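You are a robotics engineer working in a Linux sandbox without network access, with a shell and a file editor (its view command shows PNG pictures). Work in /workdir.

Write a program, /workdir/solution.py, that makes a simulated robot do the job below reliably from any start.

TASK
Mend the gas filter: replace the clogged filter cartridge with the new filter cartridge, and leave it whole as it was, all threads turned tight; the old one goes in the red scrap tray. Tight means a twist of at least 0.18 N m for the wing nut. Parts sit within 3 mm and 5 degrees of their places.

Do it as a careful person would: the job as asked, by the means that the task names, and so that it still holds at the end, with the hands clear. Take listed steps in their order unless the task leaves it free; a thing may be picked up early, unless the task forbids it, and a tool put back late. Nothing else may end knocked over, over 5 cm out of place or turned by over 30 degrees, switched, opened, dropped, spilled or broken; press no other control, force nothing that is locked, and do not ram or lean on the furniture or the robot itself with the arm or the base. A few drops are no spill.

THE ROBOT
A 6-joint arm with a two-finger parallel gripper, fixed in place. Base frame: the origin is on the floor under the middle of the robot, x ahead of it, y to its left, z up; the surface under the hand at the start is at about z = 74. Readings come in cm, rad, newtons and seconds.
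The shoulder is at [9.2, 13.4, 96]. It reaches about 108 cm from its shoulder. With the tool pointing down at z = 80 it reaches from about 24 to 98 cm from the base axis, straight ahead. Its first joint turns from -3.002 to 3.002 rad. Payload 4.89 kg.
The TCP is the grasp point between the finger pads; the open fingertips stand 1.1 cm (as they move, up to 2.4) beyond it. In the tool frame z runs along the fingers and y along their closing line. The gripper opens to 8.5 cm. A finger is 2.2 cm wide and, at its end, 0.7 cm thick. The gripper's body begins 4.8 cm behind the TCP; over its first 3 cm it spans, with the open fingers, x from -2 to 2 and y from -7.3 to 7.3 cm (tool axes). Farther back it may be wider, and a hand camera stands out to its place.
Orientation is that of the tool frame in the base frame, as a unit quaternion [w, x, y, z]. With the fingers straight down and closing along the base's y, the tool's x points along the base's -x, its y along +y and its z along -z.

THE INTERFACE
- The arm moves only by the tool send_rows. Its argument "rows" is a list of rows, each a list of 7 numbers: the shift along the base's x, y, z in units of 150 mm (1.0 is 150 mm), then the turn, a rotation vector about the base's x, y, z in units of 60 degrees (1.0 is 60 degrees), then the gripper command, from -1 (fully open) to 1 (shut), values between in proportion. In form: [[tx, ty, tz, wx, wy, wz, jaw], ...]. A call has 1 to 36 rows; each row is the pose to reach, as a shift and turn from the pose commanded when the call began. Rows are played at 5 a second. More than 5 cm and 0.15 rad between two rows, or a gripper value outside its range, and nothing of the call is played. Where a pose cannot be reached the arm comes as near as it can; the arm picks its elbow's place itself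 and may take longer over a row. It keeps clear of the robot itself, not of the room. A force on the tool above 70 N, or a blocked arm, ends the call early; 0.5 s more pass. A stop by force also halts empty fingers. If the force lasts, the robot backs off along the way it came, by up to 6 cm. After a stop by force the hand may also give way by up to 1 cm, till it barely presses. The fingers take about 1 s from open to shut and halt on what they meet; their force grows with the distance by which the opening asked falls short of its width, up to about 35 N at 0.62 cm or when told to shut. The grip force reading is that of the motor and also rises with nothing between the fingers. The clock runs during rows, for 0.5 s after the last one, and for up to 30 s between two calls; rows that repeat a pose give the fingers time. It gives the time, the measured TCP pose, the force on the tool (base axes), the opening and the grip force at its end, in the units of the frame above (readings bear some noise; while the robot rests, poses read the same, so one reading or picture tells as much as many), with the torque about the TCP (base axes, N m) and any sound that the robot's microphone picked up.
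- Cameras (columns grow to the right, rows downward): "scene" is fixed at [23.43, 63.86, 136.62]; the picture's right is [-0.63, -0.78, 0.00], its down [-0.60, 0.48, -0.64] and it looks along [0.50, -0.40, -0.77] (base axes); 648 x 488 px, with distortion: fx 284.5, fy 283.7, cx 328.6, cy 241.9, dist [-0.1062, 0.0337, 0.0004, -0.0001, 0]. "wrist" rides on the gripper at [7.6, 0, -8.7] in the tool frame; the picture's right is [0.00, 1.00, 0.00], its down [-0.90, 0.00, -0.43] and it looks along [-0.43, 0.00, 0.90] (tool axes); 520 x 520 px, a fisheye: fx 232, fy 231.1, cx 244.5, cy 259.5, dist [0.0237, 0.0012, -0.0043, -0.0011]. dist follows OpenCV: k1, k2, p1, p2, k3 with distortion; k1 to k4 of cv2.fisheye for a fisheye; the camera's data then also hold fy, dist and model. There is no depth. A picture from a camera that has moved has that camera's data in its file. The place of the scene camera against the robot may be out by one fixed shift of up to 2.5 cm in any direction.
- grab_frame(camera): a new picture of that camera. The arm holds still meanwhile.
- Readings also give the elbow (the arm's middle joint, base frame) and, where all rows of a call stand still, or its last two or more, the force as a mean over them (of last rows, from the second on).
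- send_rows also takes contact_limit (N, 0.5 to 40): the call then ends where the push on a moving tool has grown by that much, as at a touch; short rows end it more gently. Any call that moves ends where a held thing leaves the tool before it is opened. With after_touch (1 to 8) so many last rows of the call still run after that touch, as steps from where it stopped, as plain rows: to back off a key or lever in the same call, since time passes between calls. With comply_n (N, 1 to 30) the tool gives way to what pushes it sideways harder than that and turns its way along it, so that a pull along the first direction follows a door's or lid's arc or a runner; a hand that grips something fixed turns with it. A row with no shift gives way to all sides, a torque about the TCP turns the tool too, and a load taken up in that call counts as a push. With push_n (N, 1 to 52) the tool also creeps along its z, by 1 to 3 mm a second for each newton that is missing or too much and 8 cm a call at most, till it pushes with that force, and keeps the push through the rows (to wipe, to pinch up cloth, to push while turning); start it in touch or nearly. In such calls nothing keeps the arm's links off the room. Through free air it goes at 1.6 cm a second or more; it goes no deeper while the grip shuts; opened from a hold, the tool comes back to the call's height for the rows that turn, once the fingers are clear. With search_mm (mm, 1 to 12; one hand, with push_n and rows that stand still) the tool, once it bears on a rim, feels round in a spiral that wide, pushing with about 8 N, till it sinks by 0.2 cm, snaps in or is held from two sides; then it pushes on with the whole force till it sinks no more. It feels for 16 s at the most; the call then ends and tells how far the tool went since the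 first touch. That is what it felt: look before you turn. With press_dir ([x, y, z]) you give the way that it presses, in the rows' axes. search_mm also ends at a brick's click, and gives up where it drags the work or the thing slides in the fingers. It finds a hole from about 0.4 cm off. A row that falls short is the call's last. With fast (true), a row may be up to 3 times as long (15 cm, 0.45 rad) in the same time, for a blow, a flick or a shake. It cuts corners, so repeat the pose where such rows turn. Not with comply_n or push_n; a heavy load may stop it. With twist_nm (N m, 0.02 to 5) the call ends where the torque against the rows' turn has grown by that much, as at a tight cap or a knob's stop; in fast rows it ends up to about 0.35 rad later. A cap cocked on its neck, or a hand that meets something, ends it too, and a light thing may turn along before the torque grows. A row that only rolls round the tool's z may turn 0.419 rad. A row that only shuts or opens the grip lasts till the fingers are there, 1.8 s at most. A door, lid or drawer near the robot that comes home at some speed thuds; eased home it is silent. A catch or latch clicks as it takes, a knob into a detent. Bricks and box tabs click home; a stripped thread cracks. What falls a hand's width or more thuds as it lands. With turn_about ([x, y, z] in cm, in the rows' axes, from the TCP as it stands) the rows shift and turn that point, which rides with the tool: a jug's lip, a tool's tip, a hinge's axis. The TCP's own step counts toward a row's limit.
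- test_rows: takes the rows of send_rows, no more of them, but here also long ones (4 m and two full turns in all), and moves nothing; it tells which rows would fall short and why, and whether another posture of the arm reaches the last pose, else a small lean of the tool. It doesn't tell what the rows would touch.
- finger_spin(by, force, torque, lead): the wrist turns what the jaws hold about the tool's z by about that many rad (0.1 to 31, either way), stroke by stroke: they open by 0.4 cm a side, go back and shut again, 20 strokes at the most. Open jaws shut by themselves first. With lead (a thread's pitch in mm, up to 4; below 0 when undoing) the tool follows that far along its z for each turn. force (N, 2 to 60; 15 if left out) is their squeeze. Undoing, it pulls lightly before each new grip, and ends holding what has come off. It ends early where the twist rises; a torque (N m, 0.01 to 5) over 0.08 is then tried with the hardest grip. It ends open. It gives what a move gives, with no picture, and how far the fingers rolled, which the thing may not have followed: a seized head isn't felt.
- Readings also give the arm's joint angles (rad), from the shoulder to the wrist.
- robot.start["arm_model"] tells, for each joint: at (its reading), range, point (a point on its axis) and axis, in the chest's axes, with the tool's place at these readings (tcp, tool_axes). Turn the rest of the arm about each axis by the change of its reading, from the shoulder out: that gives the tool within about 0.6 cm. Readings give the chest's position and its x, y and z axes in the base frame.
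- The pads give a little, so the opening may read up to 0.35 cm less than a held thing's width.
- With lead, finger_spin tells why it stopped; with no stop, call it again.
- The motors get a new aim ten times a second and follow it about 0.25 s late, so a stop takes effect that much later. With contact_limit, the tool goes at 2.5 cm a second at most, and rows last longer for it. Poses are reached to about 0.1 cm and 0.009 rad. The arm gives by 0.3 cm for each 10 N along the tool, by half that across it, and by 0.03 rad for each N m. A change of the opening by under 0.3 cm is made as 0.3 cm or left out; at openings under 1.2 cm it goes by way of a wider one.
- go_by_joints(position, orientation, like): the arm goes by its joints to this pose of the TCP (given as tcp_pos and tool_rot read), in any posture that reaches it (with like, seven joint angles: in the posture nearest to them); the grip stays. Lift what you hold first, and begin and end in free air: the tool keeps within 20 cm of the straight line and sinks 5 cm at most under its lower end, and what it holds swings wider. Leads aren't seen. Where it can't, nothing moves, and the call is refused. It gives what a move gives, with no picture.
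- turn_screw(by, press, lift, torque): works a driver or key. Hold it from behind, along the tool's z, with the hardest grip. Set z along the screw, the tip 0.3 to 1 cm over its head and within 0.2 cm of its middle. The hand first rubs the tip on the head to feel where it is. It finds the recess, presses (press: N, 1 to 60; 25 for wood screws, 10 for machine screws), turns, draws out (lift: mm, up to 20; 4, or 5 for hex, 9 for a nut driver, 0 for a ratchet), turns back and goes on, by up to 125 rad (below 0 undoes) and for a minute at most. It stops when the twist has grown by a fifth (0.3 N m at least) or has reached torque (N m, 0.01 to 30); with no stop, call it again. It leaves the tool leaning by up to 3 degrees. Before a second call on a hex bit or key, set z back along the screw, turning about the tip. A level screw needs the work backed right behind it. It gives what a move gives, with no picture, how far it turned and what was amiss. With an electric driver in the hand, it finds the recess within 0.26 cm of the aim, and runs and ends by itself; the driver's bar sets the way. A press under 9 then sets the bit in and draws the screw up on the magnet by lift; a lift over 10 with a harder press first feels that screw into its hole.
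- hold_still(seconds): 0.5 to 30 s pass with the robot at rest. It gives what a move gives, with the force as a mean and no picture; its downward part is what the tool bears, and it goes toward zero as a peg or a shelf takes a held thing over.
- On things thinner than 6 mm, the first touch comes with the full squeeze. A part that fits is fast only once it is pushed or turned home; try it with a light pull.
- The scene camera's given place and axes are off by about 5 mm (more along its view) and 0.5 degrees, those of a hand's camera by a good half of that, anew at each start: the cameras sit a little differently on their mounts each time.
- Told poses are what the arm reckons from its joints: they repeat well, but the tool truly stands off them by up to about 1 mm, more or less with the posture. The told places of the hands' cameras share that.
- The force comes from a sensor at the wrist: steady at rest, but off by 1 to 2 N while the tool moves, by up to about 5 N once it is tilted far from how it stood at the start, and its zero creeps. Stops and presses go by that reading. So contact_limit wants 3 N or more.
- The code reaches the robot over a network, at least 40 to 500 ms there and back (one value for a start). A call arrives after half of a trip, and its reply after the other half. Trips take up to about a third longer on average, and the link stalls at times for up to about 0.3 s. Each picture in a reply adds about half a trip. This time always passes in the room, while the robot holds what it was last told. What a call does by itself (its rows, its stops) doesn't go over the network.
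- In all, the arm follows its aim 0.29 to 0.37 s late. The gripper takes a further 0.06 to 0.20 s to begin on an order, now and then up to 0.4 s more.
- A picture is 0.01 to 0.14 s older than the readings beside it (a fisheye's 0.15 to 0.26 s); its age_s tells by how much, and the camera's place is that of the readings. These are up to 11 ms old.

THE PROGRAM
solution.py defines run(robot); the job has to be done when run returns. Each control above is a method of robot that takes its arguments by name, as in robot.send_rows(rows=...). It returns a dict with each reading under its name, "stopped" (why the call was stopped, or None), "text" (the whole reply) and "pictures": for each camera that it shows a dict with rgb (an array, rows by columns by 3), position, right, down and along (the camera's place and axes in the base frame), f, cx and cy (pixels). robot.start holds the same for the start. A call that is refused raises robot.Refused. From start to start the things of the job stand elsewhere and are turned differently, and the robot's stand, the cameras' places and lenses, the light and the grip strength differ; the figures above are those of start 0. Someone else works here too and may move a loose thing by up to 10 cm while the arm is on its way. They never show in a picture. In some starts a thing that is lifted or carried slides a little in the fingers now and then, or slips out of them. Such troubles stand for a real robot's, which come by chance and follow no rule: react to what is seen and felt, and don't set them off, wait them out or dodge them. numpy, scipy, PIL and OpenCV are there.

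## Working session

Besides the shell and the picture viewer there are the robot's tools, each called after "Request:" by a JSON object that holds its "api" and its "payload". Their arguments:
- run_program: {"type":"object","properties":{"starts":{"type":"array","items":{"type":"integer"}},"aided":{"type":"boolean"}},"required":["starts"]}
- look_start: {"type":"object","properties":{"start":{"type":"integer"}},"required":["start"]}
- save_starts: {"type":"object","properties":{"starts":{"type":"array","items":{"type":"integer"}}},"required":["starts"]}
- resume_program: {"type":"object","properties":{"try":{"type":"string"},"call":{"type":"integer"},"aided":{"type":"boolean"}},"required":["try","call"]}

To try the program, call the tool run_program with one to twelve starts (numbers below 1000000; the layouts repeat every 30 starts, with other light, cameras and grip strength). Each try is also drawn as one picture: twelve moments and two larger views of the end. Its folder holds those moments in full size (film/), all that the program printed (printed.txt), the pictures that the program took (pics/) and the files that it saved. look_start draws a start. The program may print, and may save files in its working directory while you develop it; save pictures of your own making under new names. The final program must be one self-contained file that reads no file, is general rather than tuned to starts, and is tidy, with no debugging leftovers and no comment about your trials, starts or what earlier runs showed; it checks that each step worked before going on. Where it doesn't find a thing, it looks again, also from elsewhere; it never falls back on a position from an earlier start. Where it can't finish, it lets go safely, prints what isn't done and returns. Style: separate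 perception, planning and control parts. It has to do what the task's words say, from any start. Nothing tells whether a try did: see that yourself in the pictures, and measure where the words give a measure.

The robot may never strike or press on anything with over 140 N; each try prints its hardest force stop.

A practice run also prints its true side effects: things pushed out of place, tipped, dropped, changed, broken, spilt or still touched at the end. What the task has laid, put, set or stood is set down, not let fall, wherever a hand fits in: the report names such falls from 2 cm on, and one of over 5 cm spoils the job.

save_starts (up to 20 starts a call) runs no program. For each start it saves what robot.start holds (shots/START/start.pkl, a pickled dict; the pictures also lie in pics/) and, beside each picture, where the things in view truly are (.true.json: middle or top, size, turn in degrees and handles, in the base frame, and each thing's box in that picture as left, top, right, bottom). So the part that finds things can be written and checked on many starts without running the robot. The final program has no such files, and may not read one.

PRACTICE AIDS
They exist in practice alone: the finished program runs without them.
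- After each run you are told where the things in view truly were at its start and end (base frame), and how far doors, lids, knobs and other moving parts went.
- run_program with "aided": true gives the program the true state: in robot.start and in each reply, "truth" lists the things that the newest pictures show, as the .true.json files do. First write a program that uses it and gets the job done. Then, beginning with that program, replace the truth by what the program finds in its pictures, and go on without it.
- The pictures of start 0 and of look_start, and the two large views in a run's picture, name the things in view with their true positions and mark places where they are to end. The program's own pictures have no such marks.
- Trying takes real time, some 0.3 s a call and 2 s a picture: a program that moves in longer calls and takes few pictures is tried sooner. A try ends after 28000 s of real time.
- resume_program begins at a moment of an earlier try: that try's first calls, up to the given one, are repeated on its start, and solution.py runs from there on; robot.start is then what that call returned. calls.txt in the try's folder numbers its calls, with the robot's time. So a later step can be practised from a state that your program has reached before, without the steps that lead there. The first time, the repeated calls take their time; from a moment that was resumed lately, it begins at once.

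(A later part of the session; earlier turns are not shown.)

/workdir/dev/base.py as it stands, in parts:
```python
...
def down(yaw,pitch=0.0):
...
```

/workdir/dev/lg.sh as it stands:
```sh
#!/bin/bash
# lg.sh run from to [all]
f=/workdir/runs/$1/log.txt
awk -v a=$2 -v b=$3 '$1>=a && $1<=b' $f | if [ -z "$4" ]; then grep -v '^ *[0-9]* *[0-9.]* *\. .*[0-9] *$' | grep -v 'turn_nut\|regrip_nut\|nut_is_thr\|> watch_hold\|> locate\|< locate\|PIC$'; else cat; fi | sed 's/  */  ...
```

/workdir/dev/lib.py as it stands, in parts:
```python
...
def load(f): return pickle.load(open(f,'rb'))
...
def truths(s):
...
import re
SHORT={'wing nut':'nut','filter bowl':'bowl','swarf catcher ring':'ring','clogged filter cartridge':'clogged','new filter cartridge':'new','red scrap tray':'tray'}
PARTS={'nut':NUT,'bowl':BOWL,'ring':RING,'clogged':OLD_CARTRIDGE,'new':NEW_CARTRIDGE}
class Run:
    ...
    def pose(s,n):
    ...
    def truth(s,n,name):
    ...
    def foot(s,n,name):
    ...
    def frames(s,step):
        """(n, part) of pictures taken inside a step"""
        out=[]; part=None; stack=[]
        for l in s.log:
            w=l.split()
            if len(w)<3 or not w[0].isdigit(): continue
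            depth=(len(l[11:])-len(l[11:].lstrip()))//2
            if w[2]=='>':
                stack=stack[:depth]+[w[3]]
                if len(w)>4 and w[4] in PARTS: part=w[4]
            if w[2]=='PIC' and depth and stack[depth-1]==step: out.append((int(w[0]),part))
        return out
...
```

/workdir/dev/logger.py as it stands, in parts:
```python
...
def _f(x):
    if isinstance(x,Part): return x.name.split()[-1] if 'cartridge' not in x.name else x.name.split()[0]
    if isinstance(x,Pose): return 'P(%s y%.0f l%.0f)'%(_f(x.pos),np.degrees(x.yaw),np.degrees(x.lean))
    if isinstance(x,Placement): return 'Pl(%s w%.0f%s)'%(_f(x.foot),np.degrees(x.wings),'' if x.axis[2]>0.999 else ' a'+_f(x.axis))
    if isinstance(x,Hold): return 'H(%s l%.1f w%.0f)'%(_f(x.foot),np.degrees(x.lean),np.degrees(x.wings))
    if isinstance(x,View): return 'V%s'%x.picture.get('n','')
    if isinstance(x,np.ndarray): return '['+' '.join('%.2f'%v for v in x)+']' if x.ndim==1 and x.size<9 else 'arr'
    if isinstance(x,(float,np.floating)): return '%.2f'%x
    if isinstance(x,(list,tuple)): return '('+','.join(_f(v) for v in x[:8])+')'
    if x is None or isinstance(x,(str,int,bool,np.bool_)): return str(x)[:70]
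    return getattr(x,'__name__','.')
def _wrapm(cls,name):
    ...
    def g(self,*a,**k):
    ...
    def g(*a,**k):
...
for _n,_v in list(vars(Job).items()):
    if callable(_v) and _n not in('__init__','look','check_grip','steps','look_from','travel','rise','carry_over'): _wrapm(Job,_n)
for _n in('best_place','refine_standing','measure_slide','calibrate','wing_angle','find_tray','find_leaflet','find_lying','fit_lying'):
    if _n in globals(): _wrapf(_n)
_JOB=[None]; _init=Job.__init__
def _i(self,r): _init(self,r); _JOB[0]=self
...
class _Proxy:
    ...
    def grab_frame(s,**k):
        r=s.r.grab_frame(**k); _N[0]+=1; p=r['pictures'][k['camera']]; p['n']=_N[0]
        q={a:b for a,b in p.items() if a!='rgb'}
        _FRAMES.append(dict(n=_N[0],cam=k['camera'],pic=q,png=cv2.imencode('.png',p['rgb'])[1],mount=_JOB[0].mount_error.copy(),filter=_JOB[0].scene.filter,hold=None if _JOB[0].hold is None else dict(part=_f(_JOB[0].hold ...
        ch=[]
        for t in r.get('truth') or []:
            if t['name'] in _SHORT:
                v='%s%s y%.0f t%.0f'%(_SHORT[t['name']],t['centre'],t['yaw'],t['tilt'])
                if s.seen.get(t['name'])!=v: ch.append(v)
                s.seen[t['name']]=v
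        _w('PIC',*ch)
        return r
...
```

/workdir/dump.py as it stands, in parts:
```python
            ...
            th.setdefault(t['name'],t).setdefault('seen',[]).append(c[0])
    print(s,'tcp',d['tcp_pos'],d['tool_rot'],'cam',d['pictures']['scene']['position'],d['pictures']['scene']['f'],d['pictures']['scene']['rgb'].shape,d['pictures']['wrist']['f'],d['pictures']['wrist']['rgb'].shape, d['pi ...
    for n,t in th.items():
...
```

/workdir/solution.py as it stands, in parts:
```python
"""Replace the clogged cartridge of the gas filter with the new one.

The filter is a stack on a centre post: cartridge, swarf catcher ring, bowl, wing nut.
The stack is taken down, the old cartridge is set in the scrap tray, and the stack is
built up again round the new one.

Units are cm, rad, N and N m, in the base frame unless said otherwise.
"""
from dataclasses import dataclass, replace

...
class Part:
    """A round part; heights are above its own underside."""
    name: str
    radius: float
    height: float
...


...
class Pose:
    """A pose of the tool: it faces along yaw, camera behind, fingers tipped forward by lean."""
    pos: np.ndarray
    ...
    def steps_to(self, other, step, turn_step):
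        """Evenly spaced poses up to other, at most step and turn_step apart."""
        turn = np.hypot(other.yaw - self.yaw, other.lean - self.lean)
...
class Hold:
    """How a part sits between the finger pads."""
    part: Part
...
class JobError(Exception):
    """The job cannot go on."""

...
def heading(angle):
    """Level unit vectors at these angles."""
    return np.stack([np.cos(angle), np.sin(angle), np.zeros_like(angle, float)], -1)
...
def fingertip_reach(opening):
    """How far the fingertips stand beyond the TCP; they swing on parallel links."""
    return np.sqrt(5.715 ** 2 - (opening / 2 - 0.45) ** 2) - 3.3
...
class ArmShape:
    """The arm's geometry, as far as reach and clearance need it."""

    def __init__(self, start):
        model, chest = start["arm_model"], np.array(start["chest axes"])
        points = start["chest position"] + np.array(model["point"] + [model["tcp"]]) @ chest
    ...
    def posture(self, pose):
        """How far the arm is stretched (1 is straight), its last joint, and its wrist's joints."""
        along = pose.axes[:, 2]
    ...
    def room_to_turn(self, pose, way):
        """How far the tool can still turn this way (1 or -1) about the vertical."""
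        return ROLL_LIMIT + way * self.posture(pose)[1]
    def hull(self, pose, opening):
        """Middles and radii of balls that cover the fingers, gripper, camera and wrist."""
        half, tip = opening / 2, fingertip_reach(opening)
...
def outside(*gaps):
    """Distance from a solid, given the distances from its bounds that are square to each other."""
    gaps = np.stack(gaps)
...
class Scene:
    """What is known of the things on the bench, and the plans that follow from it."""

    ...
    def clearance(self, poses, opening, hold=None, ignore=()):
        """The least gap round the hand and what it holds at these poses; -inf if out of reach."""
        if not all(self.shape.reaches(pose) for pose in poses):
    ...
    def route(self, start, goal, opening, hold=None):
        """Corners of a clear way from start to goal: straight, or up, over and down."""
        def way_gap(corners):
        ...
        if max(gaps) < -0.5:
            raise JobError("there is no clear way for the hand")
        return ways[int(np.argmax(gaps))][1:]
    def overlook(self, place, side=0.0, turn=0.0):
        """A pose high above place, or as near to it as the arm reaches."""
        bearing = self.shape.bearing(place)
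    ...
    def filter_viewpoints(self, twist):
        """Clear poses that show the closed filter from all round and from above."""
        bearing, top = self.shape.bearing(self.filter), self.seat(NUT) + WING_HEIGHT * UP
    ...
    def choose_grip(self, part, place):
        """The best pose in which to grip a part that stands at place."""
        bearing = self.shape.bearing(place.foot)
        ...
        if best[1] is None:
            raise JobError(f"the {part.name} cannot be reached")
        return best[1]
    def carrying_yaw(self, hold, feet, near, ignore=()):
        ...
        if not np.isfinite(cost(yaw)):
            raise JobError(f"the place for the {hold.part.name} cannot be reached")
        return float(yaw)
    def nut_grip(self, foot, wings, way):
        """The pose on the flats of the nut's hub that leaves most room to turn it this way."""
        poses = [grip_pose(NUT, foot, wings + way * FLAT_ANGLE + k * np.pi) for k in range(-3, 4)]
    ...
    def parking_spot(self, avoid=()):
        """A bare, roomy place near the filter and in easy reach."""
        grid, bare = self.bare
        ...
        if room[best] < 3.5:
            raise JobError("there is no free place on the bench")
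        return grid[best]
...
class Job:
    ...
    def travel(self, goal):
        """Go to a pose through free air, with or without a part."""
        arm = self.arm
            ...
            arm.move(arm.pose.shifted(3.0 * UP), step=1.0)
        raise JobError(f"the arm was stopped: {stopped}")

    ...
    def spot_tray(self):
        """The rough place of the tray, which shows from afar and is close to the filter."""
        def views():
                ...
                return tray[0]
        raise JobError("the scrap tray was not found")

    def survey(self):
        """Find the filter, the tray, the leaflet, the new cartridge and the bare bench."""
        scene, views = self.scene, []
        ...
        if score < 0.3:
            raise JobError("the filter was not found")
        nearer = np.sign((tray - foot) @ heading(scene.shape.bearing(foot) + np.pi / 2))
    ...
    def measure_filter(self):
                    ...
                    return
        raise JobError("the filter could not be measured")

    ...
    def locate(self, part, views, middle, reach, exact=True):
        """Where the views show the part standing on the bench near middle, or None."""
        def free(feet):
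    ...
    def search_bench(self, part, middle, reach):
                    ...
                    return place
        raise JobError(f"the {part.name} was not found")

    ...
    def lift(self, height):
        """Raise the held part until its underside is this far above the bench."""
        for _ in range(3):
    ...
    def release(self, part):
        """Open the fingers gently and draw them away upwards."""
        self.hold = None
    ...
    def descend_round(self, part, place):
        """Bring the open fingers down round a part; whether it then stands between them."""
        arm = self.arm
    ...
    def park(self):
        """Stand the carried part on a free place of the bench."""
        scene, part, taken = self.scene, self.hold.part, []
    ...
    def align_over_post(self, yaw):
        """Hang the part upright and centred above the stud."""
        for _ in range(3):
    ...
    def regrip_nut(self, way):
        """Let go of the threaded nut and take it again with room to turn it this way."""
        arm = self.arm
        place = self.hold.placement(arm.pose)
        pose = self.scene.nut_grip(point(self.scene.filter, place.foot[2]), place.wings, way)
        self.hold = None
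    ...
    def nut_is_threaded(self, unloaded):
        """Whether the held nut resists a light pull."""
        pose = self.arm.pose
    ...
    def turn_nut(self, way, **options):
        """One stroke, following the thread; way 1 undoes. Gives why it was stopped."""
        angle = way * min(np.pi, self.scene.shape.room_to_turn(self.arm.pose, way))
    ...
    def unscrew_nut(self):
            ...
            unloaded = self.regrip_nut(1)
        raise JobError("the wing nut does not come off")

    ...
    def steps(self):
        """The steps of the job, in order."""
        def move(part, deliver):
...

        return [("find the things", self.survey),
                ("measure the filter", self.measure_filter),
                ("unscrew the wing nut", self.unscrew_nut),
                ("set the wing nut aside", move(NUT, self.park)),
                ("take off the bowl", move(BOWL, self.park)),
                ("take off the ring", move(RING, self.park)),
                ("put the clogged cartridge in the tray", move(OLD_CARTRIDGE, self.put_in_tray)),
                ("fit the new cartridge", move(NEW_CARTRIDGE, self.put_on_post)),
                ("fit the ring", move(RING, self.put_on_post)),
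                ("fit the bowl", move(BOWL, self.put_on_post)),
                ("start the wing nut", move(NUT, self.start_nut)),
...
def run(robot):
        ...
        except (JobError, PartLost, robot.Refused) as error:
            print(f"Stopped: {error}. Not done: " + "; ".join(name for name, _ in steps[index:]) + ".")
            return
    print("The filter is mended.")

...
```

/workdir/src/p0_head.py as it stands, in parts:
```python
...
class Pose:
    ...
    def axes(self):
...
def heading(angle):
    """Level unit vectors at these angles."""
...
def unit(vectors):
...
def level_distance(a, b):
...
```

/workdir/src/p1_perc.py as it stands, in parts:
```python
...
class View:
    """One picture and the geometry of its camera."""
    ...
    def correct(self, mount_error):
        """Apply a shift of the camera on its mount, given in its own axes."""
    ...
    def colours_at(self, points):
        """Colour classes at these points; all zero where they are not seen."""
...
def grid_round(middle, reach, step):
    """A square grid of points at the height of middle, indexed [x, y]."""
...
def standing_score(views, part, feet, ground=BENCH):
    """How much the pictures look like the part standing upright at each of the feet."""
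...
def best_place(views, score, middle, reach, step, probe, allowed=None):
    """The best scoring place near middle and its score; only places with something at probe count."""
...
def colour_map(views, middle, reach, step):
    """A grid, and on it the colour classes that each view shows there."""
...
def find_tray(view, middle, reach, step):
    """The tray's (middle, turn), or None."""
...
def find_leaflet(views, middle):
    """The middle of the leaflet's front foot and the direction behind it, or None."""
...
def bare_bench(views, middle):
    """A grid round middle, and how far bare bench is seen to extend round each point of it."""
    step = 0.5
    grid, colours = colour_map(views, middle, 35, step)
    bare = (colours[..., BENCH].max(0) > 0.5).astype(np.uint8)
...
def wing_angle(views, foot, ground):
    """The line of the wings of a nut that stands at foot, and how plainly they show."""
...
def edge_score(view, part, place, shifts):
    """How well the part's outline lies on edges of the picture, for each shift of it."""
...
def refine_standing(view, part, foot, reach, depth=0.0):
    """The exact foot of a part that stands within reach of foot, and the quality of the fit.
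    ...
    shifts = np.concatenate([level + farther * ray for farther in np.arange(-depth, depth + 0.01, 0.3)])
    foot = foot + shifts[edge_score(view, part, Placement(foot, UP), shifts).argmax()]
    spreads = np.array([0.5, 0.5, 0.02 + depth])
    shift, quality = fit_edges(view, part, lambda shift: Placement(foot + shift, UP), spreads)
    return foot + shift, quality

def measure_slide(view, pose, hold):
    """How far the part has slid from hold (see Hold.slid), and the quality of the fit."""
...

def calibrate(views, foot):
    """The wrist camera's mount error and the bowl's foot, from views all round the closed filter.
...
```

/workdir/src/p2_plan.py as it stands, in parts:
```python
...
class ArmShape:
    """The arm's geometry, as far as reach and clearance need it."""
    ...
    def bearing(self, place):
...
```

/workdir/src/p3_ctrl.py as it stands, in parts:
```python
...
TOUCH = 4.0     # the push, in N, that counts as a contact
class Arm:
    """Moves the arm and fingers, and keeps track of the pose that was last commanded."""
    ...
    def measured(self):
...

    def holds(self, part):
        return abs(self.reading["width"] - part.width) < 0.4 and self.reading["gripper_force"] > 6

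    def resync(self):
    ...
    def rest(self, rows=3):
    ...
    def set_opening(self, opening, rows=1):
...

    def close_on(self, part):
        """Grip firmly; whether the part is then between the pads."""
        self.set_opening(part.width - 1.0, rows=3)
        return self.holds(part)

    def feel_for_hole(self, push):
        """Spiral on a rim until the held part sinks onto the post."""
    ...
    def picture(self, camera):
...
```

View /tmp/a.png

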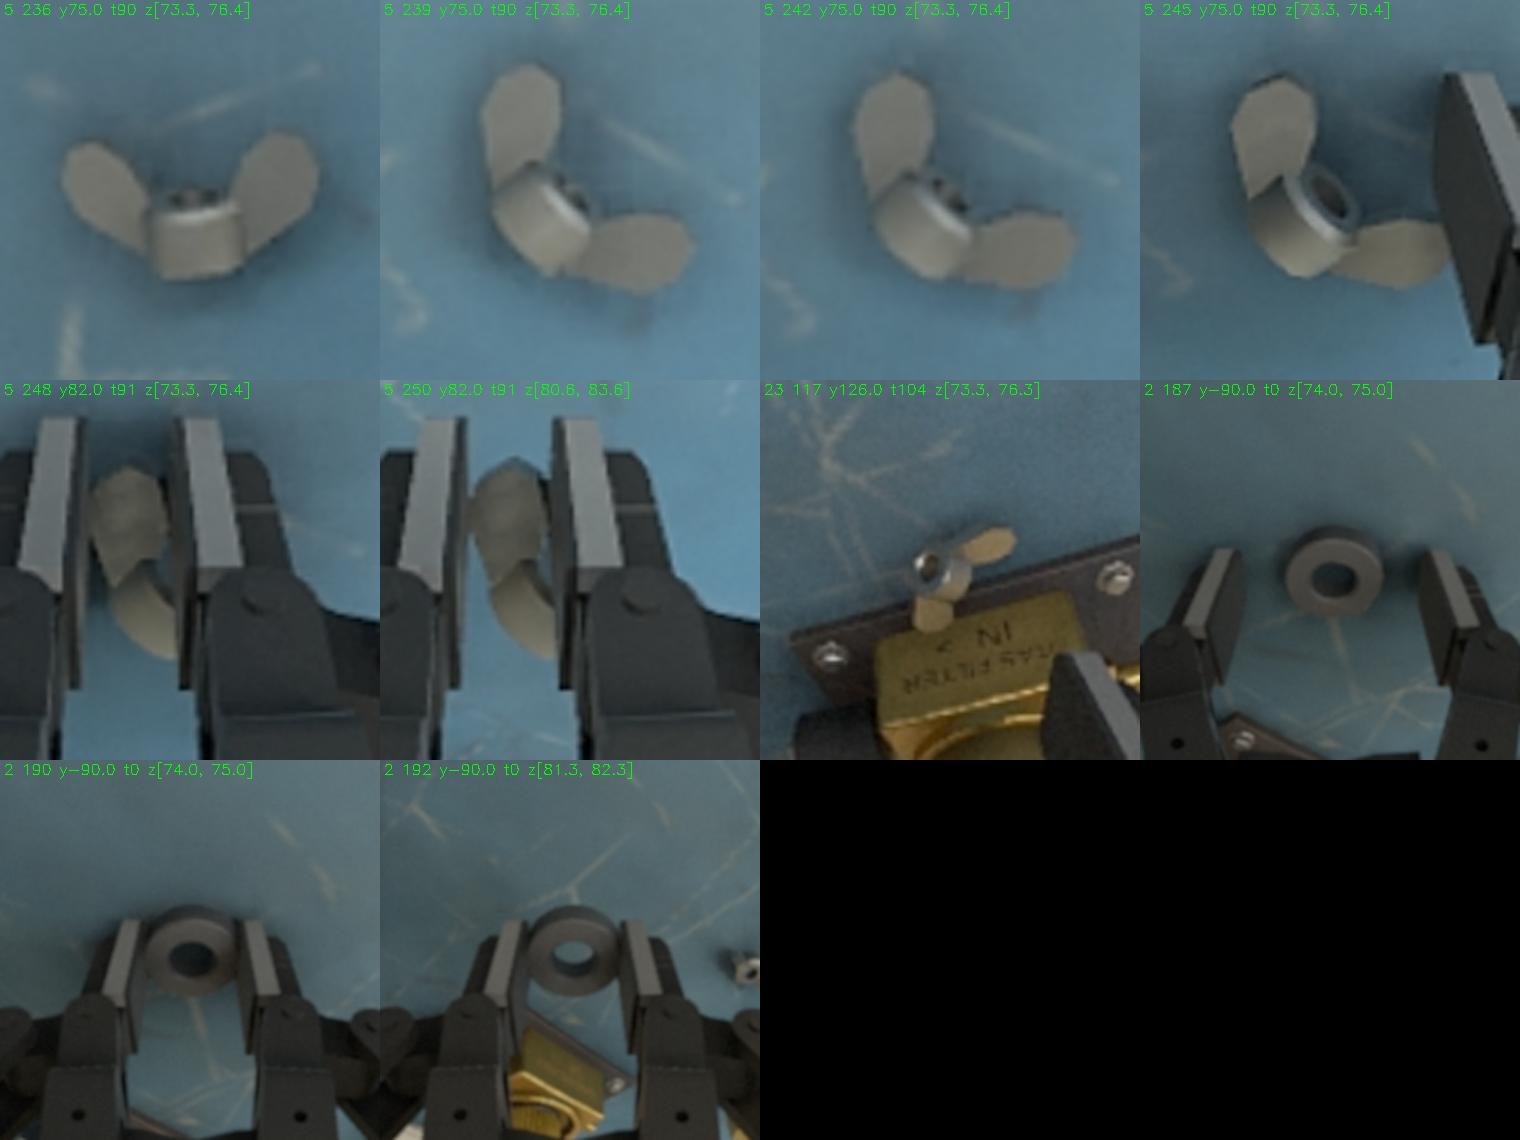

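```bash
cd /workdir/dev && cat > t10.py <<'E'
from lib import *
o=[]
for s in range(30):
    th=truths(s); f=th['filter bowl']['centre']
    e=th.get('ear defenders'); 
    o.append('%d:%s/%s'%(s,'-' if e is None else int(level_distance(e['centre'],f)),int(level_distance(th['scrap']['top'],f))))
print(' '.join(o)); print(sorted({k for s in range(30) for k in truths(s)}))
sh=ArmShape(load('/workdir/shots/8/start.pkl')); print(vars(sh))
R=Run('014_start8')
for n in sorted(R.fr):
    p=R.pose(n)
    if abs(p.lean)>0.2:
        j=R.fr[n]['last']['joint angles']; along=p.axes[:,2]; wrist=p.pos-sh.tool_length*along
        swing=sh.bearing(wrist)-np.arcsin(sh.side/level_distance(wrist,sh.base)); ref=unit(np.cross(along,heading(swing+np.pi/2)))
        r=ref@p.axes
        print(n,round(p.lean,2),'j7',j[-1],'approx',round(swing-p.yaw,3),'exact',round(np.arctan2(r[1],-r[0]),3))
for d in sorted(glob.glob('/workdir/runs/014_*')):
    L=open(d+'/log.txt').read()
    a=L.split('> unscrew_nut')[1].split('> transfer')[0].count('> turn_nut'); b=L.split('> tighten_nut')[1].count('> turn_nut') if '> tighten_nut' in L else None
    print(d[-7:],a,b,end='; ')
E
python t10.py; cd ..; dev/lg.sh 014_start0 280 345 a | tail -48
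```

```text
0:62/15 1:-/20 2:-/26 3:-/26 4:-/19 5:-/18 6:-/19 7:-/21 8:-/25 9:-/17 10:-/27 11:-/27 12:-/23 13:-/24 14:-/26 15:-/26 16:-/24 17:-/27 18:-/17 19:-/26 20:-/19 21:-/15 22:-/24 23:-/23 24:-/23 25:-/28 26:-/26 27:-/27 28:-/23 29:-/18
['ear defenders', 'filter bowl', 'filter leaflet', 'new filter cartridge', 'red scrap tray', 'scrap', 'wing nut']
{'base': array([6.01e+00, 2.40e-03, 9.60e+01]), 'side': np.float64(13.393119142898712), 'links': np.float64(81.69410185949414), 'wrist_link': np.float64(9.9977916009264), 'tool_length': np.float64(24.207299889815186)}
153 -0.31 j7 -2.747 approx -2.73 exact -2.747
156 -0.42 j7 -2.751 approx -2.717 exact -2.749
159 -0.42 j7 -2.749 approx -2.717 exact -2.749
161 -0.42 j7 -2.751 approx -2.717 exact -2.75
164 -0.41 j7 0.998 approx 1.037 exact 0.998
_start0 13 12; _start1 13 12; start11 12 None; start14 13 12; start17 13 12; _start2 13 None; start21 13 12; start23 13 None; start25 13 None; _start3 13 12; _start5 13 None; _start8 12 12;  308 618.5 . 16 twist_n [54.44 49.99 87.05] y-88 F [0.0 -1.2 -0.5] T 0.02 w 1.69 g 32.0 
 308 618.5 > regrip_nut -1
 309 620.1 . 1 [54.44 49.99 87.06] y-88 F [0.28 -1.12 -0.51] T 0.0 w 5.62 g 0.1 
 310 622.5 . 8 [54.44 50.01 87.02] y92 F [0.3 -0.5 0.2] T -0.01 w 5.62 g 0.1 
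 311 623.9 . 3 [54.45 50.01 87.03] y92 F [0.17 -0.64 -0.01] T -0.01 w 5.62 g 0.2 
 312 626.1 . 3 [54.44 50.01 87.03] y92 F [0.06 -0.72 0.06] T -0.01 w 1.69 g 32.3 
 312 626.1 < regrip_nut -0.01
 312 626.1 > turn_nut -1
 313 630.1 . 16 twist_n [54.42 50.0 86.97] y-87 F [-0.1 -0.7 0.1] T 0.06 w 1.69 g 32.3 
 313 630.1 > regrip_nut -1
 314 631.9 . 1 [54.42 50.0 86.97] y-87 F [-0.1 -0.73 0.12] T 0.01 w 5.62 g 0.0 
 315 634.3 . 8 [54.42 50.02 86.99] y92 F [0.4 -0.7 0.3] T 0.01 w 5.62 g 0.1 
 316 635.7 . 3 [54.42 50.02 87.0] y92 F [0.26 -0.54 0.45] T 0.01 w 5.62 g 0.1 
 317 637.9 . 3 [54.43 50.02 87.0] y92 F [0.48 -0.48 0.43] T 0.02 w 1.69 g 30.1 
 317 637.9 < regrip_nut 0.45
 317 637.9 > turn_nut -1
 318 639.2 . 16 twist_n [54.44 50.03 86.98] y74 F [0.1 -1.6 0.4] T -0.21 w 1.69 g 29.8 STOP stopped in row 3: the torque grew by the amount asked; the commanded pose is n
 318 639.2 < turn_nut stopped in row 3: the torque grew by the amount asked; the commanded p
 318 639.2 > regrip_nut -1
 319 640.8 . 1 [54.44 50.03 86.99] y75 F [0.25 -1.24 0.34] T 0.01 w 5.62 g 0.0 
 320 641.8 . 1 [54.44 50.03 86.99] y75 F [0.24 -1.2 0.34] T 0.0 w 5.62 g 0.1 
 321 643.2 . 3 [54.44 50.03 86.99] y75 F [0.19 -1.2 0.34] T 0.0 w 5.62 g 0.0 
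 322 645.4 . 3 [54.44 50.03 86.99] y75 F [0.19 -1.17 0.49] T -0.02 w 1.69 g 34.5 
 322 645.4 < regrip_nut 0.34
 323 646.4 . 1 [54.44 50.04 86.99] y73 F [0.3 -1.0 0.3] T 0.15 w 1.66 g 34.9 
 324 647.8 . 3 [54.44 50.04 86.99] y72 F [0.25 -1.0 0.59] T 0.09 w 1.69 g 34.7 
 325 648.8 . 1 [54.44 50.04 86.99] y70 F [-0.1 -0.6 0.9] T 0.29 w 1.69 g 34.7 
 326 650.1 . 3 [54.44 50.04 86.99] y70 F [0.06 -0.35 0.6] T 0.15 w 1.69 g 34.7 
 327 651.1 . 1 [54.45 50.05 86.99] y67 F [1.1 -0.4 0.2] T 0.25 w 1.69 g 34.2 
 328 652.6 . 3 [54.45 50.05 86.99] y67 F [0.84 -0.24 0.19] T 0.14 w 1.69 g 34.5 
 329 653.6 . 1 [54.45 50.05 86.99] y64 F [0.2 -1.0 0.7] T 0.34 w 1.69 g 34.8 
 330 655.0 . 3 [54.45 50.05 86.99] y64 F [0.26 -0.99 0.75] T 0.16 w 1.69 g 34.9 
 331 656.0 . 1 [54.45 50.04 86.99] y61 F [0.2 -1.3 0.4] T 0.36 w 1.73 g 34.7 
 332 657.4 . 3 [54.45 50.04 86.99] y61 F [0.18 -1.13 0.42] T 0.17 w 1.73 g 34.6 
 333 658.3 . 1 [54.44 50.03 86.99] y59 F [-0.2 -1.5 0.6] T 0.37 w 1.73 g 34.6 
 334 659.7 . 3 [54.44 50.03 86.99] y58 F [0.09 -0.87 0.63] T 0.17 w 1.73 g 34.3 
 335 660.7 . 1 [54.44 50.03 86.99] y56 F [0.2 -0.8 0.9] T 0.5 w 1.73 g 34.2 
 336 662.1 . 3 [54.44 50.03 86.99] y56 F [0.16 -0.82 0.96] T 0.22 w 1.73 g 34.9 
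 337 663.1 . 1 [54.44 50.02 86.98] y53 F [-0.1 -1.0 0.7] T 0.52 w 1.73 g 34.3 
 338 664.5 . 3 [54.44 50.02 86.98] y53 F [0.4 -0.99 0.82] T 0.37 w 1.73 g 34.8 
 339 665.5 . 1 [54.43 50.02 86.98] y53 F [-0.5 -1.2 0.9] T 0.08 w 1.73 g 34.9 
 339 665.5 > release nut
 340 666.9 . 1 [54.44 50.02 86.99] y54 F [0.3 -0.96 0.78] T 0.0 w 2.3 g 0.0 
 341 668.5 . 1 [54.44 50.02 86.99] y54 F [0.43 -0.85 0.81] T -0.01 w 5.62 g 0.0 
 342 670.1 . 4 [54.42 50.02 89.74] y54 F [-0.33 -0.79 0.05] T 0.0 w 5.62 g 0.0 
 342 670.1 > withdraw
 343 672.3 . 7 [54.44 50.03 106.99] y47 F [-0.36 -0.87 0.71] T 0.01 w 5.62 g 0.1 
 344 672.3 PIC bowl[54.5 50.0 81.3] y-102 t0 nut[54.5 50.0 85.4] y82 t0
```

```bash
cd /workdir && cp -r src src_v1 && cat > src/p0_head.py <<'E'
"""Replace the clogged cartridge of the gas filter with the new one.

The filter is a stack on a centre post: cartridge, swarf catcher ring, bowl, wing nut.
The stack is taken down, the old cartridge is set in the scrap tray, and the stack is
built up again round the new one. A part that leaves the fingers is looked for, stood
upright if it has fallen over, and taken again.

Units are cm, rad, N and N m, in the base frame unless said otherwise.
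"""
from dataclasses import dataclass, replace
from functools import cached_property
from itertools import product

import cv2
import numpy as np
from scipy.optimize import least_squares
from scipy.spatial.transform import Rotation

# ======================================================================================
# The things of the job
# ======================================================================================

UP = np.array([0.0, 0.0, 1.0])
BENCH, GREY, BRASS, RED = range(4)      # colour classes

BENCH_Z = 74.0
STUD_TOP = 11.2                         # heights are above the bench
VALVE_RADIUS = 7.7
VALVE_BLOCKS = ((0.0, 12.4, 8.0, 0.6),  # plate, body, coil, pipe: middle, length, width, height
                (0.0, 6.4, 6.4, 4.7), (5.4, 4.4, 3.2, 4.0), (-4.6, 2.8, 1.4, 3.1))
TRAY_SIZE, TRAY_FLOOR = (14.0, 11.0, 3.0), 0.4
LEAFLET_SIZE = (42.0, 19.3, 26.5)
THREAD_PITCH = 0.125
WING_OUTLINE = ((0.8, 0.3), (1.45, 0.6), (2.0, 1.1), (2.2, 1.6), (2.1, 2.05), (1.7, 2.2), (1.15, 1.85), (0.8, 1.2))
WING_SPAN, WING_HEIGHT = 4.4, 2.2
FLAT_ANGLE = np.pi / 8                  # between the nut's wings and a flat of its hub
FINGER_WIDTH = 2.2


@dataclass(frozen=True)
class Part:
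    """A round part; heights are above its own underside."""
    name: str
    radius: float
    height: float
    bore: float         # radius of the hole in its top
    seat: float         # height of its underside above the bench, when in the filter
    width: float        # between the finger pads
    tips: float         # height of the fingertips when it is gripped
    top: tuple          # colour classes of its top and of its flank
    flank: tuple
    arcs: tuple         # edges that show well: (radius, height, "near" or "far" half)
    wings: tuple = ()

    @cached_property
    def pieces(self):
        """The corners of the convex pieces that it is made of."""
        body = cylinder(np.zeros(3), self.radius, self.height)
        return [body] + [np.array([(side * r, y, z) for r, z in self.wings for y in (-0.18, 0.18)])
                         for side in (1, -1) if self.wings]

    @cached_property
    def corners(self):
        return np.concatenate(self.pieces)

    @cached_property
    def middle(self):
        return self.corners[:, 2].max() / 2 * UP

    @cached_property
    def extent(self):
        """The radius of a ball round its middle that holds it."""
        return float(np.linalg.norm(self.corners - self.middle, axis=1).max())


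NUT = Part("wing nut", 0.88, 1.1, 0.42, 10.32, 1.66, 0.2, (GREY, BRASS), (),
           ((0.81, 1.14, "far"), (0.87, 0.02, "near"), (0.37, 1.21, "far"), (0.37, 1.16, "near")), WING_OUTLINE)
BOWL = Part("filter bowl", 2.7, 5.9, 0.47, 4.42, 5.4, 2.6, (BRASS,), (GREY, BRASS),
            ((2.65, 5.72, "far"), (2.63, 5.82, "near"), (2.72, 0.07, "near"),
             (0.39, 5.96, "near"), (0.4, 5.68, "far")))
RING = Part("swarf catcher ring", 1.5, 1.0, 0.75, 8.8, 3.0, 0.15, (GREY,), (GREY,),
            ((1.45, 1.03, "far"), (1.5, 0.12, "near"), (0.69, 0.95, "near"), (0.68, 0.93, "far")))
NEW_CARTRIDGE = Part("new filter cartridge", 1.9, 4.4, 0.75, 4.4, 3.75, 1.5, (GREY,), (BRASS,),
                     ((1.86, 4.45, "far"), (1.89, 4.24, "near"), (1.88, 0.07, "near"),
                      (0.71, 4.43, "near"), (0.68, 4.2, "far")))
OLD_CARTRIDGE = replace(NEW_CARTRIDGE, name="clogged filter cartridge", flank=(GREY, BRASS))


@dataclass(frozen=True)
class Placement:
    """Where a part is: the middle of its underside, and its axes; a nut's wings lie along the first."""
    foot: np.ndarray
    axes: np.ndarray

    @classmethod
    def upright(cls, foot, wings=0.0):
        return cls(foot, Rotation.from_rotvec(wings * UP).as_matrix())

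    @property
    def axis(self):
        return self.axes[:, 2]

    @property
    def wings(self):
        return direction(self.axes[:, 0])

    @property
    def tilt(self):
        return float(np.arccos(np.clip(self.axis[2], -1, 1)))

    def carry(self, points):
        """Points of the part's own frame, as they lie in this placement."""
        return self.foot + points @ self.axes.T

    def shifted(self, shift):
        return replace(self, foot=self.foot + shift)

    def underside(self, part):
        """The point below the part's middle that is level with its lowest corner."""
        return point(self.carry(part.middle), self.carry(part.corners)[:, 2].min())


@dataclass(frozen=True)
class Pose:
    """A pose of the tool: it faces along yaw, camera behind, fingers tipped forward by lean."""
    pos: np.ndarray
    yaw: float
    lean: float = 0.0

    @cached_property
    def axes(self):
        turn = Rotation.from_euler("ZY", [self.yaw, -self.lean]).as_matrix()
        return turn * [-1.0, 1.0, -1.0]

    def at_height(self, z):
        return replace(self, pos=point(self.pos, z))

    def shifted(self, shift):
        return replace(self, pos=self.pos + shift)

    def towards(self, other, share):
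        return Pose(self.pos + share * (other.pos - self.pos),
                    self.yaw + share * (other.yaw - self.yaw),
                    self.lean + share * (other.lean - self.lean))

    def steps_to(self, other, step, turn_step):
        """Evenly spaced poses up to other, at most step and turn_step apart."""
        turn = np.hypot(other.yaw - self.yaw, other.lean - self.lean)
        count = int(np.ceil(max(np.linalg.norm(other.pos - self.pos) / step, turn / turn_step, 1e-3)))
        return [self.towards(other, k / count) for k in range(1, count + 1)]


@dataclass(frozen=True)
class Hold:
    """How a part sits between the finger pads."""
    part: Part
    inside: Placement   # in the tool frame
    lean: float         # the tool's lean at which the part is to be set down

    @classmethod
    def between(cls, part, place, pose):
        """The hold that a tool at pose has on a part at place."""
        return cls(part, Placement((place.foot - pose.pos) @ pose.axes, pose.axes.T @ place.axes), pose.lean)

    def placement(self, pose):
        return Placement(pose.pos + pose.axes @ self.inside.foot, pose.axes @ self.inside.axes)

    def underside(self, pose):
        return self.placement(pose).underside(self.part)

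    def pose_for(self, foot, yaw):
        """The tool's pose that has the part's underside at foot."""
        pose = Pose(foot, yaw, self.lean)
        return pose.shifted(foot - self.underside(pose))

    def sunk(self, distance):
        """The hold after the part has slid down along its axis."""
        return replace(self, inside=self.inside.shifted(-distance * self.inside.axis))


class JobError(Exception):
    """The job cannot go on."""


class PartLost(Exception):
    """The part is not where it was thought to be."""


def point(xy, z):
    return np.array([xy[0], xy[1], z], float)


def heading(angle):
    """Level unit vectors at these angles."""
    return np.stack([np.cos(angle), np.sin(angle), np.zeros_like(angle, float)], -1)


def direction(vector):
    return float(np.arctan2(vector[1], vector[0]))


def unit(vectors):
    return vectors / np.maximum(np.linalg.norm(vectors, axis=-1, keepdims=True), 1e-9)


def level_distance(a, b):
    return np.linalg.norm(np.asarray(a)[..., :2] - np.asarray(b)[..., :2], axis=-1)


def wrap(angle, period=2 * np.pi):
    return (angle + period / 2) % period - period / 2


def cylinder(foot, radius, height):
    rim = foot + radius * heading(np.linspace(0, 2 * np.pi, 16, endpoint=False))
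    return np.concatenate([rim, rim + height * UP])


def valve_pieces(foot, turn):
    """The corners of the blocks of the valve that carries the filter."""
    return [Placement.upright(foot, turn).carry(np.array(list(product(
        (middle - length / 2, middle + length / 2), (-width / 2, width / 2), (0.0, height)))))
        for middle, length, width, height in VALVE_BLOCKS]


def fingertip_reach(opening):
    """How far the fingertips stand beyond the TCP; they swing on parallel links."""
    return np.sqrt(5.715 ** 2 - (opening / 2 - 0.45) ** 2) - 3.3
E
python - <<'E'
import re
p='/workdir/src/p1_perc.py'; t=open(p).read()
a=t.index('def measure_slide'); b=t.index('def calibrate')
t=t[:a]+'''def fit_height(views, part, foot, lowest, highest, reach=0.0):
    """The foot of an upright part that is between lowest and highest above foot, and the fit's score.

    It may be up to reach off to the side.
    """
    level = grid_round(np.zeros(3), reach, 0.1).reshape(-1, 3)
    rises = np.arange(lowest, highest + 0.01, 0.1 if reach else 0.04)
    scores = np.array([np.mean([edge_score(view, part, Placement.upright(foot + rise * UP), level)
                                for view in views], 0) for rise in rises])
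    rise, side = np.unravel_index(scores.argmax(), scores.shape)
    return foot + rises[rise] * UP + level[side], float(scores.max())


'''+t[b:]
t=t.replace('Placement(foot, UP)','Placement.upright(foot)').replace('Placement(foot + shift, UP)','Placement.upright(foot + shift)')
t=t.replace('colour_map(views, middle, 35, step)','colour_map(views, middle, 50, step)')
t+='''

# ---- Parts in any attitude, by their silhouettes -------------------------------------

class TopView:
    """A picture redrawn on a level plane: 1 where a thing shows, -1 on bench or tray, else 0.

    The known pieces are left out.
    """

    def __init__(self, view, middle, reach, step, known=()):
        self.eye, self.step = view.eye, step
        self.grid = grid_round(middle, reach, step)
        hidden = self.grown(self.silhouette(known), 0.25)
        self.evidence = (view.colours_at(self.grid) @ [-1.0, 1.0, 1.0, -1.0] * (1 - hidden)).astype(np.float32)

    def silhouette(self, pieces):
        mask, origin = np.zeros(self.grid.shape[:2], np.uint8), self.grid[0, 0]
        for corners in pieces:
            rays = corners - self.eye
            flat = self.eye + rays * (origin[2] - self.eye[2]) / np.minimum(rays[:, 2:], -1.0)
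            cells = 16 * (flat - origin)[:, 1::-1] / self.step
            cv2.fillConvexPoly(mask, cv2.convexHull(cells.astype(np.int32)), 1, shift=4)
        return mask

    def disc(self, radius):
        size = 2 * int(round(radius / self.step)) + 1
        return cv2.getStructuringElement(cv2.MORPH_ELLIPSE, (size, size))

    def grown(self, mask, margin):
        return cv2.dilate(mask, self.disc(margin))

    def gain(self, pieces):
        """The area that speaks for these pieces, less that which speaks against them."""
        return float(self.evidence[self.silhouette(pieces) > 0].sum()) * self.step ** 2

    def within(self, radius):
        """Round each point, the area where a thing shows and the area where anything does."""
        kernel = self.disc(radius).astype(np.float32) * self.step ** 2
        return np.array([cv2.filter2D(layer, -1, kernel, borderType=cv2.BORDER_CONSTANT)
                         for layer in (np.maximum(self.evidence, 0), np.abs(self.evidence))])


def find_valve_turn(views, foot):
    """The direction from the filter's axis to the valve's coil."""
    tops = [TopView(view, foot, 12, 0.2) for view in views]
    return max(np.radians(np.arange(0, 360, 2.0)),
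               key=lambda turn: sum(top.gain(valve_pieces(foot, turn)) for top in tops))


def likely_spots(views, part, middle, reach, known, count=3):
    """The places near middle where something unknown of about the part's size shows, best first."""
    tops = [TopView(view, point(middle, BENCH_Z + 0.8 * part.radius), reach, 0.2, known) for view in views]
    inner, near, far = (sum(top.within(radius) for top in tops)
                        for radius in (0.9 * part.radius, 1.25 * part.extent, 1.25 * part.extent + 1.5))
    around = far - near
    score = inner[0] / (inner[1] + part.radius ** 2) * (1 - around[0] / (around[1] + 0.5)) ** 3
    grid, spots = tops[0].grid, []
    score *= 1 - 0.3 * level_distance(grid, middle) / reach
    while len(spots) < count and score.max() > 0.2:
        spots.append(point(grid[np.unravel_index(score.argmax(), score.shape)], BENCH_Z))
        score *= level_distance(grid, spots[-1]) > 2 * part.extent
    return spots


def climb(score, values, steps, halvings):
    """Search along one value at a time for the highest score; gives the score and the values."""
    best = score(values)
    for moves in (np.diag(steps)[np.nonzero(steps)] / 2 ** k for k in range(halvings + 1)):
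        improved = True
        while improved:
            improved = False
            for move in (*moves, *-moves):
                trial = score(values + move)
                if trial > best + 1e-4:
                    best, values, improved = trial, values + move, True
    return best, values


def fit_silhouette(views, part, spot, known):
    """The placement near spot that best explains the silhouettes, and how well: 0 to 1."""
    tops = [TopView(view, spot + part.radius * UP, 3 + 2 * part.extent, part.extent / 32, known) for view in views]

    def placement(start, values):
        """start turned by values[3:], with its underside at spot + values[:3]."""
        place = Placement(spot, (Rotation.from_rotvec(values[3:]) * start).as_matrix())
        return place.shifted(spot + point(values, abs(values[2])) - place.underside(part))

    def fit(start, values, steps, halvings):
        def score(values):
            place = placement(start, values)
            gain = np.mean([top.gain([place.carry(piece) for piece in part.pieces]) for top in tops])
            return gain / part.extent ** 2 - 0.03 * abs(values[2])

        return *climb(score, values, np.array(steps), halvings), start

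    def match(place):
        shown = missed = area = 0.0
        for top in tops:
            inside = top.silhouette([place.carry(piece) for piece in part.pieces])
            beside = top.grown(inside, 1.2) - inside
            shown += (np.maximum(top.evidence, 0) * inside).sum()
            missed += (np.maximum(-top.evidence, 0) * inside + np.maximum(top.evidence, 0) * beside).sum()
            area += inside.sum()
        return float(shown / max(shown + missed, 0.4 * area))

    turns = np.radians(np.arange(0, 360 if part is NUT else 180, 30))
    best = []
    for tilt, tries, freedom in ((0.0, turns[:6 if part is NUT else 1], 0.0), (np.pi / 2, turns, 1.0)):
        rough = [fit(Rotation.from_euler("ZX", [turn, tilt]), np.zeros(6), [0.8, 0.8, 0, 0, 0, 0.2], 1)
                 for turn in tries]
        rough.sort(key=lambda result: -result[0])
        steps = [0.3, 0.3, 0.3 * freedom, 0.2 * freedom, 0.2 * freedom, 0.2]
        _, values, start = max((fit(start, values, steps, 3) for _, values, start in rough[:3]),
                               key=lambda result: result[0])
        place = placement(start, values)
        best.append((place, match(place)))
    standing, fallen = best
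    return standing if standing[1] > fallen[1] - 0.04 else fallen
'''
open(p,'w').write(t)
E
```

```text
(no output)
```

```bash
cd /workdir && cat > src/p2_plan.py <<'E'
# ======================================================================================
# Planning
# ======================================================================================

FULL_OPENING = 8.5
OVERLOOK_Z = BENCH_Z + 33.0     # the hand clears everything on the bench at this height
HOVER_HEIGHT = 7.3              # whatever moves sideways stays this far above the bench
MAX_STRETCH = 0.985
ROLL_LIMIT = 2.95
LEANS = np.radians(np.arange(-55, 36, 5))       # beyond these, the wrist or camera nears the bench


class ArmShape:
    """The arm's geometry, as far as reach and clearance need it."""

    def __init__(self, start):
        model, chest = start["arm_model"], np.array(start["chest axes"])
        points = start["chest position"] + np.array(model["point"] + [model["tcp"]]) @ chest
        axes = np.array(model["axis"]) @ chest

        def gap(joint, other):
            return np.linalg.norm(np.cross(points[other] - points[joint], axes[joint]))

        self.base = point(points[0], points[1, 2])
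        self.side = (points[6] - points[0]) @ axes[1]
        self.links = gap(1, 3) + gap(3, 4)
        self.wrist_link = abs((points[6] - points[5]) @ axes[5])
        self.tool_length = gap(5, 7)

    def bearing(self, place):
        return direction(place - self.base)

    def posture(self, pose):
        """How far the arm is stretched (1 is straight), its last joint, and its wrist's joints."""
        along = pose.axes[:, 2]
        wrist = pose.pos - self.tool_length * along
        swing = self.bearing(wrist) - np.arcsin(min(1.0, self.side / level_distance(wrist, self.base)))
        across = heading(swing + np.pi / 2)
        link = unit(np.cross(along, across))
        knuckle = wrist - self.wrist_link * link
        forearm_end = knuckle - self.side * across
        stretch = np.linalg.norm(forearm_end - self.base) / self.links
        roll = swing - pose.yaw + wrap(direction(link @ pose.axes * [-1, 1, 1]) - swing + pose.yaw)
        return stretch, roll, np.array([wrist, knuckle, forearm_end])

    def reaches(self, pose):
        stretch, roll, _ = self.posture(pose)
        return 0.25 < stretch < MAX_STRETCH and abs(roll) < ROLL_LIMIT + 0.01

    def room_to_turn(self, pose, way):
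        """How far the tool can still turn this way (1 or -1) about the vertical."""
        return ROLL_LIMIT + way * self.posture(pose)[1]

    def hull(self, pose, opening):
        """Middles and radii of balls that cover the fingers, gripper, camera and wrist."""
        half, tip = opening / 2, fingertip_reach(opening)
        pair = [(x, half + 0.35, tip - back, 0.45) for x in (-0.75, 0.75) for back in (0.4, 1.5)]
        pair += [(0, half + 1.3, tip - 3.6, 1.6), (0, 5.2, -6.3, 2.4)]
        balls = np.array(pair + [(x, -y, z, r) for x, y, z, r in pair]
                         + [(0, 0, -7, 2.3), (0, 0, -10, 4.2), (0, 0, -14, 4.5), (0, 0, -19, 5.0), (8.3, 0, -10, 3.2)])
        middles = np.concatenate([pose.pos + balls[:, :3] @ pose.axes.T, self.posture(pose)[2]])
        return middles, np.append(balls[:, 3], [6.0, 6.0, 6.5])


def outside(*gaps):
    """Distance from a solid, given the distances from its bounds that are square to each other."""
    gaps = np.stack(gaps)
    return np.linalg.norm(np.maximum(gaps, 0), axis=0) + np.minimum(gaps.max(0), 0)


def approach_opening(part):
    return min(FULL_OPENING, max(part.width + 2.6, WING_SPAN + 1.2))


def pad_pose(target, depth, yaw, lean, width):
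    """The pose in which the pads reach depth below target, and have it in their middle at that level."""
    slope, side = max(abs(np.tan(lean)), 1e-6), np.copysign(1.0, lean)
    chord = min(depth / slope + depth * slope, FINGER_WIDTH / np.cos(lean))
    corner = Pose(target - depth * UP + side * (depth * slope - chord / 2) * heading(yaw), float(yaw), float(lean))
    return corner.shifted(-corner.axes @ [side * FINGER_WIDTH / 2, 0.0, fingertip_reach(width)])


def grip_pose(part, foot, yaw, lean=0.0):
    """The pose that has the pads on a part standing at foot."""
    depth = (part.height - part.tips) / 2
    return pad_pose(foot + (part.tips + depth) * UP, depth, yaw, lean, part.width)


def pinch(part, place, yaw):
    """The point between the pads' contacts with a part in any attitude, and its width there."""
    corners = place.carry(part.corners)
    across = corners @ heading(yaw + np.pi / 2)
    contacts = np.array([corners[np.abs(across - end) < 0.2].mean(0) for end in (across.min(), across.max())])
    return point(contacts.mean(0), max(contacts[:, 2].min(), corners[:, 2].min() + 0.4)), float(np.ptp(across))


def righted(hold):
    """The hold with the lean that stands the part up, or else lays it down; and the cost of that."""
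    def cost(lean):
        tilt = hold.placement(Pose(UP, 0.0, lean)).tilt
        unsteady = 4.0 * tilt ** 2 if tilt < 0.55 else 10.0 + 8.0 * (tilt - np.pi / 2) ** 2
        return unsteady + 0.1 * abs(lean - hold.lean)

    lean = float(min(LEANS, key=cost))
    return replace(hold, lean=lean), cost(lean)


class Scene:
    """What is known of the things on the bench, and the plans that follow from it."""

    def __init__(self, shape):
        self.shape = shape
        self.filter = None      # the foot of the filter's axis
        self.valve_turn = None  # the direction of the valve's coil
        self.tray = None        # (middle, turn)
        self.leaflet = None     # (middle of its front foot, direction behind it)
        self.bare = None        # (grid, extent of bare bench round each point)
        self.stack = {}         # part: placement on the post
        self.loose = {}         # part: placement on the bench or in the tray

    def seat(self, part):
        return self.filter + part.seat * UP

    def assume_closed(self, foot, wings=0.0):
        """Note that the filter stands at foot with its old parts in their seats."""
        self.filter = foot
        self.stack = {part: Placement.upright(self.seat(part), wings) for part in (OLD_CARTRIDGE, RING, BOWL, NUT)}

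    def beyond_tray(self, points):
        """How far the points are outside the tray's walls, seen from above."""
        middle, turn = self.tray
        return np.maximum(np.abs((points - middle) @ heading(turn)) - TRAY_SIZE[0] / 2,
                          np.abs((points - middle) @ heading(turn + np.pi / 2)) - TRAY_SIZE[1] / 2)

    def pieces(self):
        """The corners of the convex pieces of all known things but the tray."""
        pieces = valve_pieces(self.filter, self.valve_turn or 0.0) + [cylinder(self.filter, 0.7, STUD_TOP)]
        for part, place in (*self.stack.items(), *self.loose.items()):
            pieces += [place.carry(piece) for piece in part.pieces]
        if self.leaflet is not None:
            width, depth, tall = LEAFLET_SIZE
            section = ((-1.0, 0.0), (depth + 1.0, 0.0), (depth / 2, tall), (depth / 4 - 1.0, tall / 2))
            pieces.append(Placement.upright(*self.leaflet).carry(
                np.array([(x, side * (width / 2 + 2.0), z) for x, z in section for side in (1, -1)])))
        return pieces

    # ---- Clearance -------------------------------------------------------------------

    def distance(self, points, ignore=()):
        """From each point to the nearest thing but the parts in ignore."""
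        height = points[..., 2] - BENCH_Z
        gaps = [np.full(height.shape, 99.0)]
        if self.filter is not None:
            off_axis = level_distance(points, self.filter)
            gaps.append(outside(off_axis - 0.7, height - STUD_TOP))
            if self.valve_turn is None:
                gaps.append(outside(off_axis - VALVE_RADIUS, height - VALVE_BLOCKS[1][3]))
            else:
                x, y = ((points - self.filter) @ heading(self.valve_turn + turn) for turn in (0.0, np.pi / 2))
                gaps += [outside(np.abs(x - middle) - length / 2, np.abs(y) - width / 2, height - top)
                         for middle, length, width, top in VALVE_BLOCKS]
        if self.tray is not None:
            gaps.append(outside(np.abs(self.beyond_tray(points) + 0.2) - 0.3, height - TRAY_SIZE[2]))
        if self.leaflet is not None:
            (foot, behind), (width, depth, tall) = self.leaflet, LEAFLET_SIZE
            off_ridge = np.abs((points - foot) @ heading(behind) - depth / 2)
            face = ((off_ridge - depth / 2) * tall + height * depth / 2) / np.hypot(tall, depth / 2)
            ends = np.abs((points - foot) @ heading(behind + np.pi / 2)) - width / 2
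            gaps.append(outside(np.maximum(face, height - tall) - 1.0, ends - 2.0))
        for part, place in (*self.stack.items(), *self.loose.items()):
            if part not in ignore:
                corners, middle = place.carry(part.corners), place.carry(part.middle)
                gaps.append(outside(level_distance(points, middle) - level_distance(corners, middle).max(),
                                    points[..., 2] - corners[:, 2].max()))
        return np.min(gaps, 0)

    def clearance(self, poses, opening, hold=None, ignore=()):
        """The least gap round the hand and what it holds at these poses; -inf if out of reach."""
        if not all(self.shape.reaches(pose) for pose in poses):
            return -np.inf
        middles, radii = map(np.array, zip(*(self.shape.hull(pose, opening) for pose in poses)))
        gap = min((self.distance(middles, ignore) - radii).min(),
                  (middles[..., 2] - radii - BENCH_Z)[radii > 2].min())
        if hold is not None:
            corners = np.array([hold.placement(pose).carry(hold.part.corners) for pose in poses])
            gap = min(gap, self.distance(corners, ignore).min())
        return float(gap)

    # ---- Routes and viewpoints -------------------------------------------------------

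    def route(self, start, goal, opening, hold=None):
        """Corners of a clear way from start to goal: straight, or up, over and down."""
        def way_gap(corners):
            return self.clearance([pose for a, b in zip(corners, corners[1:])
                                   for pose in a.steps_to(b, 1.5, 0.15)], opening, hold)

        wanted = min(2.0, *(self.clearance([end], opening, hold) - 0.3 for end in (start, goal)))
        wanted = max(wanted, 0.3)
        ways = [[start, goal]]
        for z in np.arange(max(start.pos[2], goal.pos[2]), OVERLOOK_Z + 4, 3.0):
            first, last = start.at_height(z), goal.at_height(z)
            middle = first.towards(last, 0.5)
            for inward, lean in ((0, middle.lean), (10, 0.0), (20, 0.0)):
                bend = replace(middle.shifted(-inward * heading(self.shape.bearing(middle.pos))), lean=lean)
                ways.append([start, first, bend, last, goal])
        gaps = []
        for way in ways:
            gaps.append(way_gap(way))
            if gaps[-1] >= wanted:
                break
        if max(gaps) < -0.5:
            raise JobError("there is no clear way for the hand")
        return ways[int(np.argmax(gaps))][1:]

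    def headroom(self, pose, opening, hold=None):
        """The first pose straight above this one in which the hand is clear of everything."""
        poses = [pose.shifted(rise * UP) for rise in np.arange(0.0, 20.0)]
        poses = [pose for pose in poses if pose.pos[2] > BENCH_Z + HOVER_HEIGHT + 2.0]
        return max(poses, key=lambda pose: min(1.2, self.clearance([pose], opening, hold)))

    def overlook(self, place, side=0.0, turn=0.0):
        """A pose high above place, or as near to it as the arm reaches."""
        bearing = self.shape.bearing(place)
        pose = Pose(point(place, OVERLOOK_Z) + side * heading(bearing + np.pi / 2), bearing + turn)
        while self.shape.posture(pose)[0] > 0.93:
            pose = pose.shifted(-heading(bearing))
        return pose

    def filter_viewpoints(self, twist):
        """Clear poses that show the closed filter from all round and from above."""
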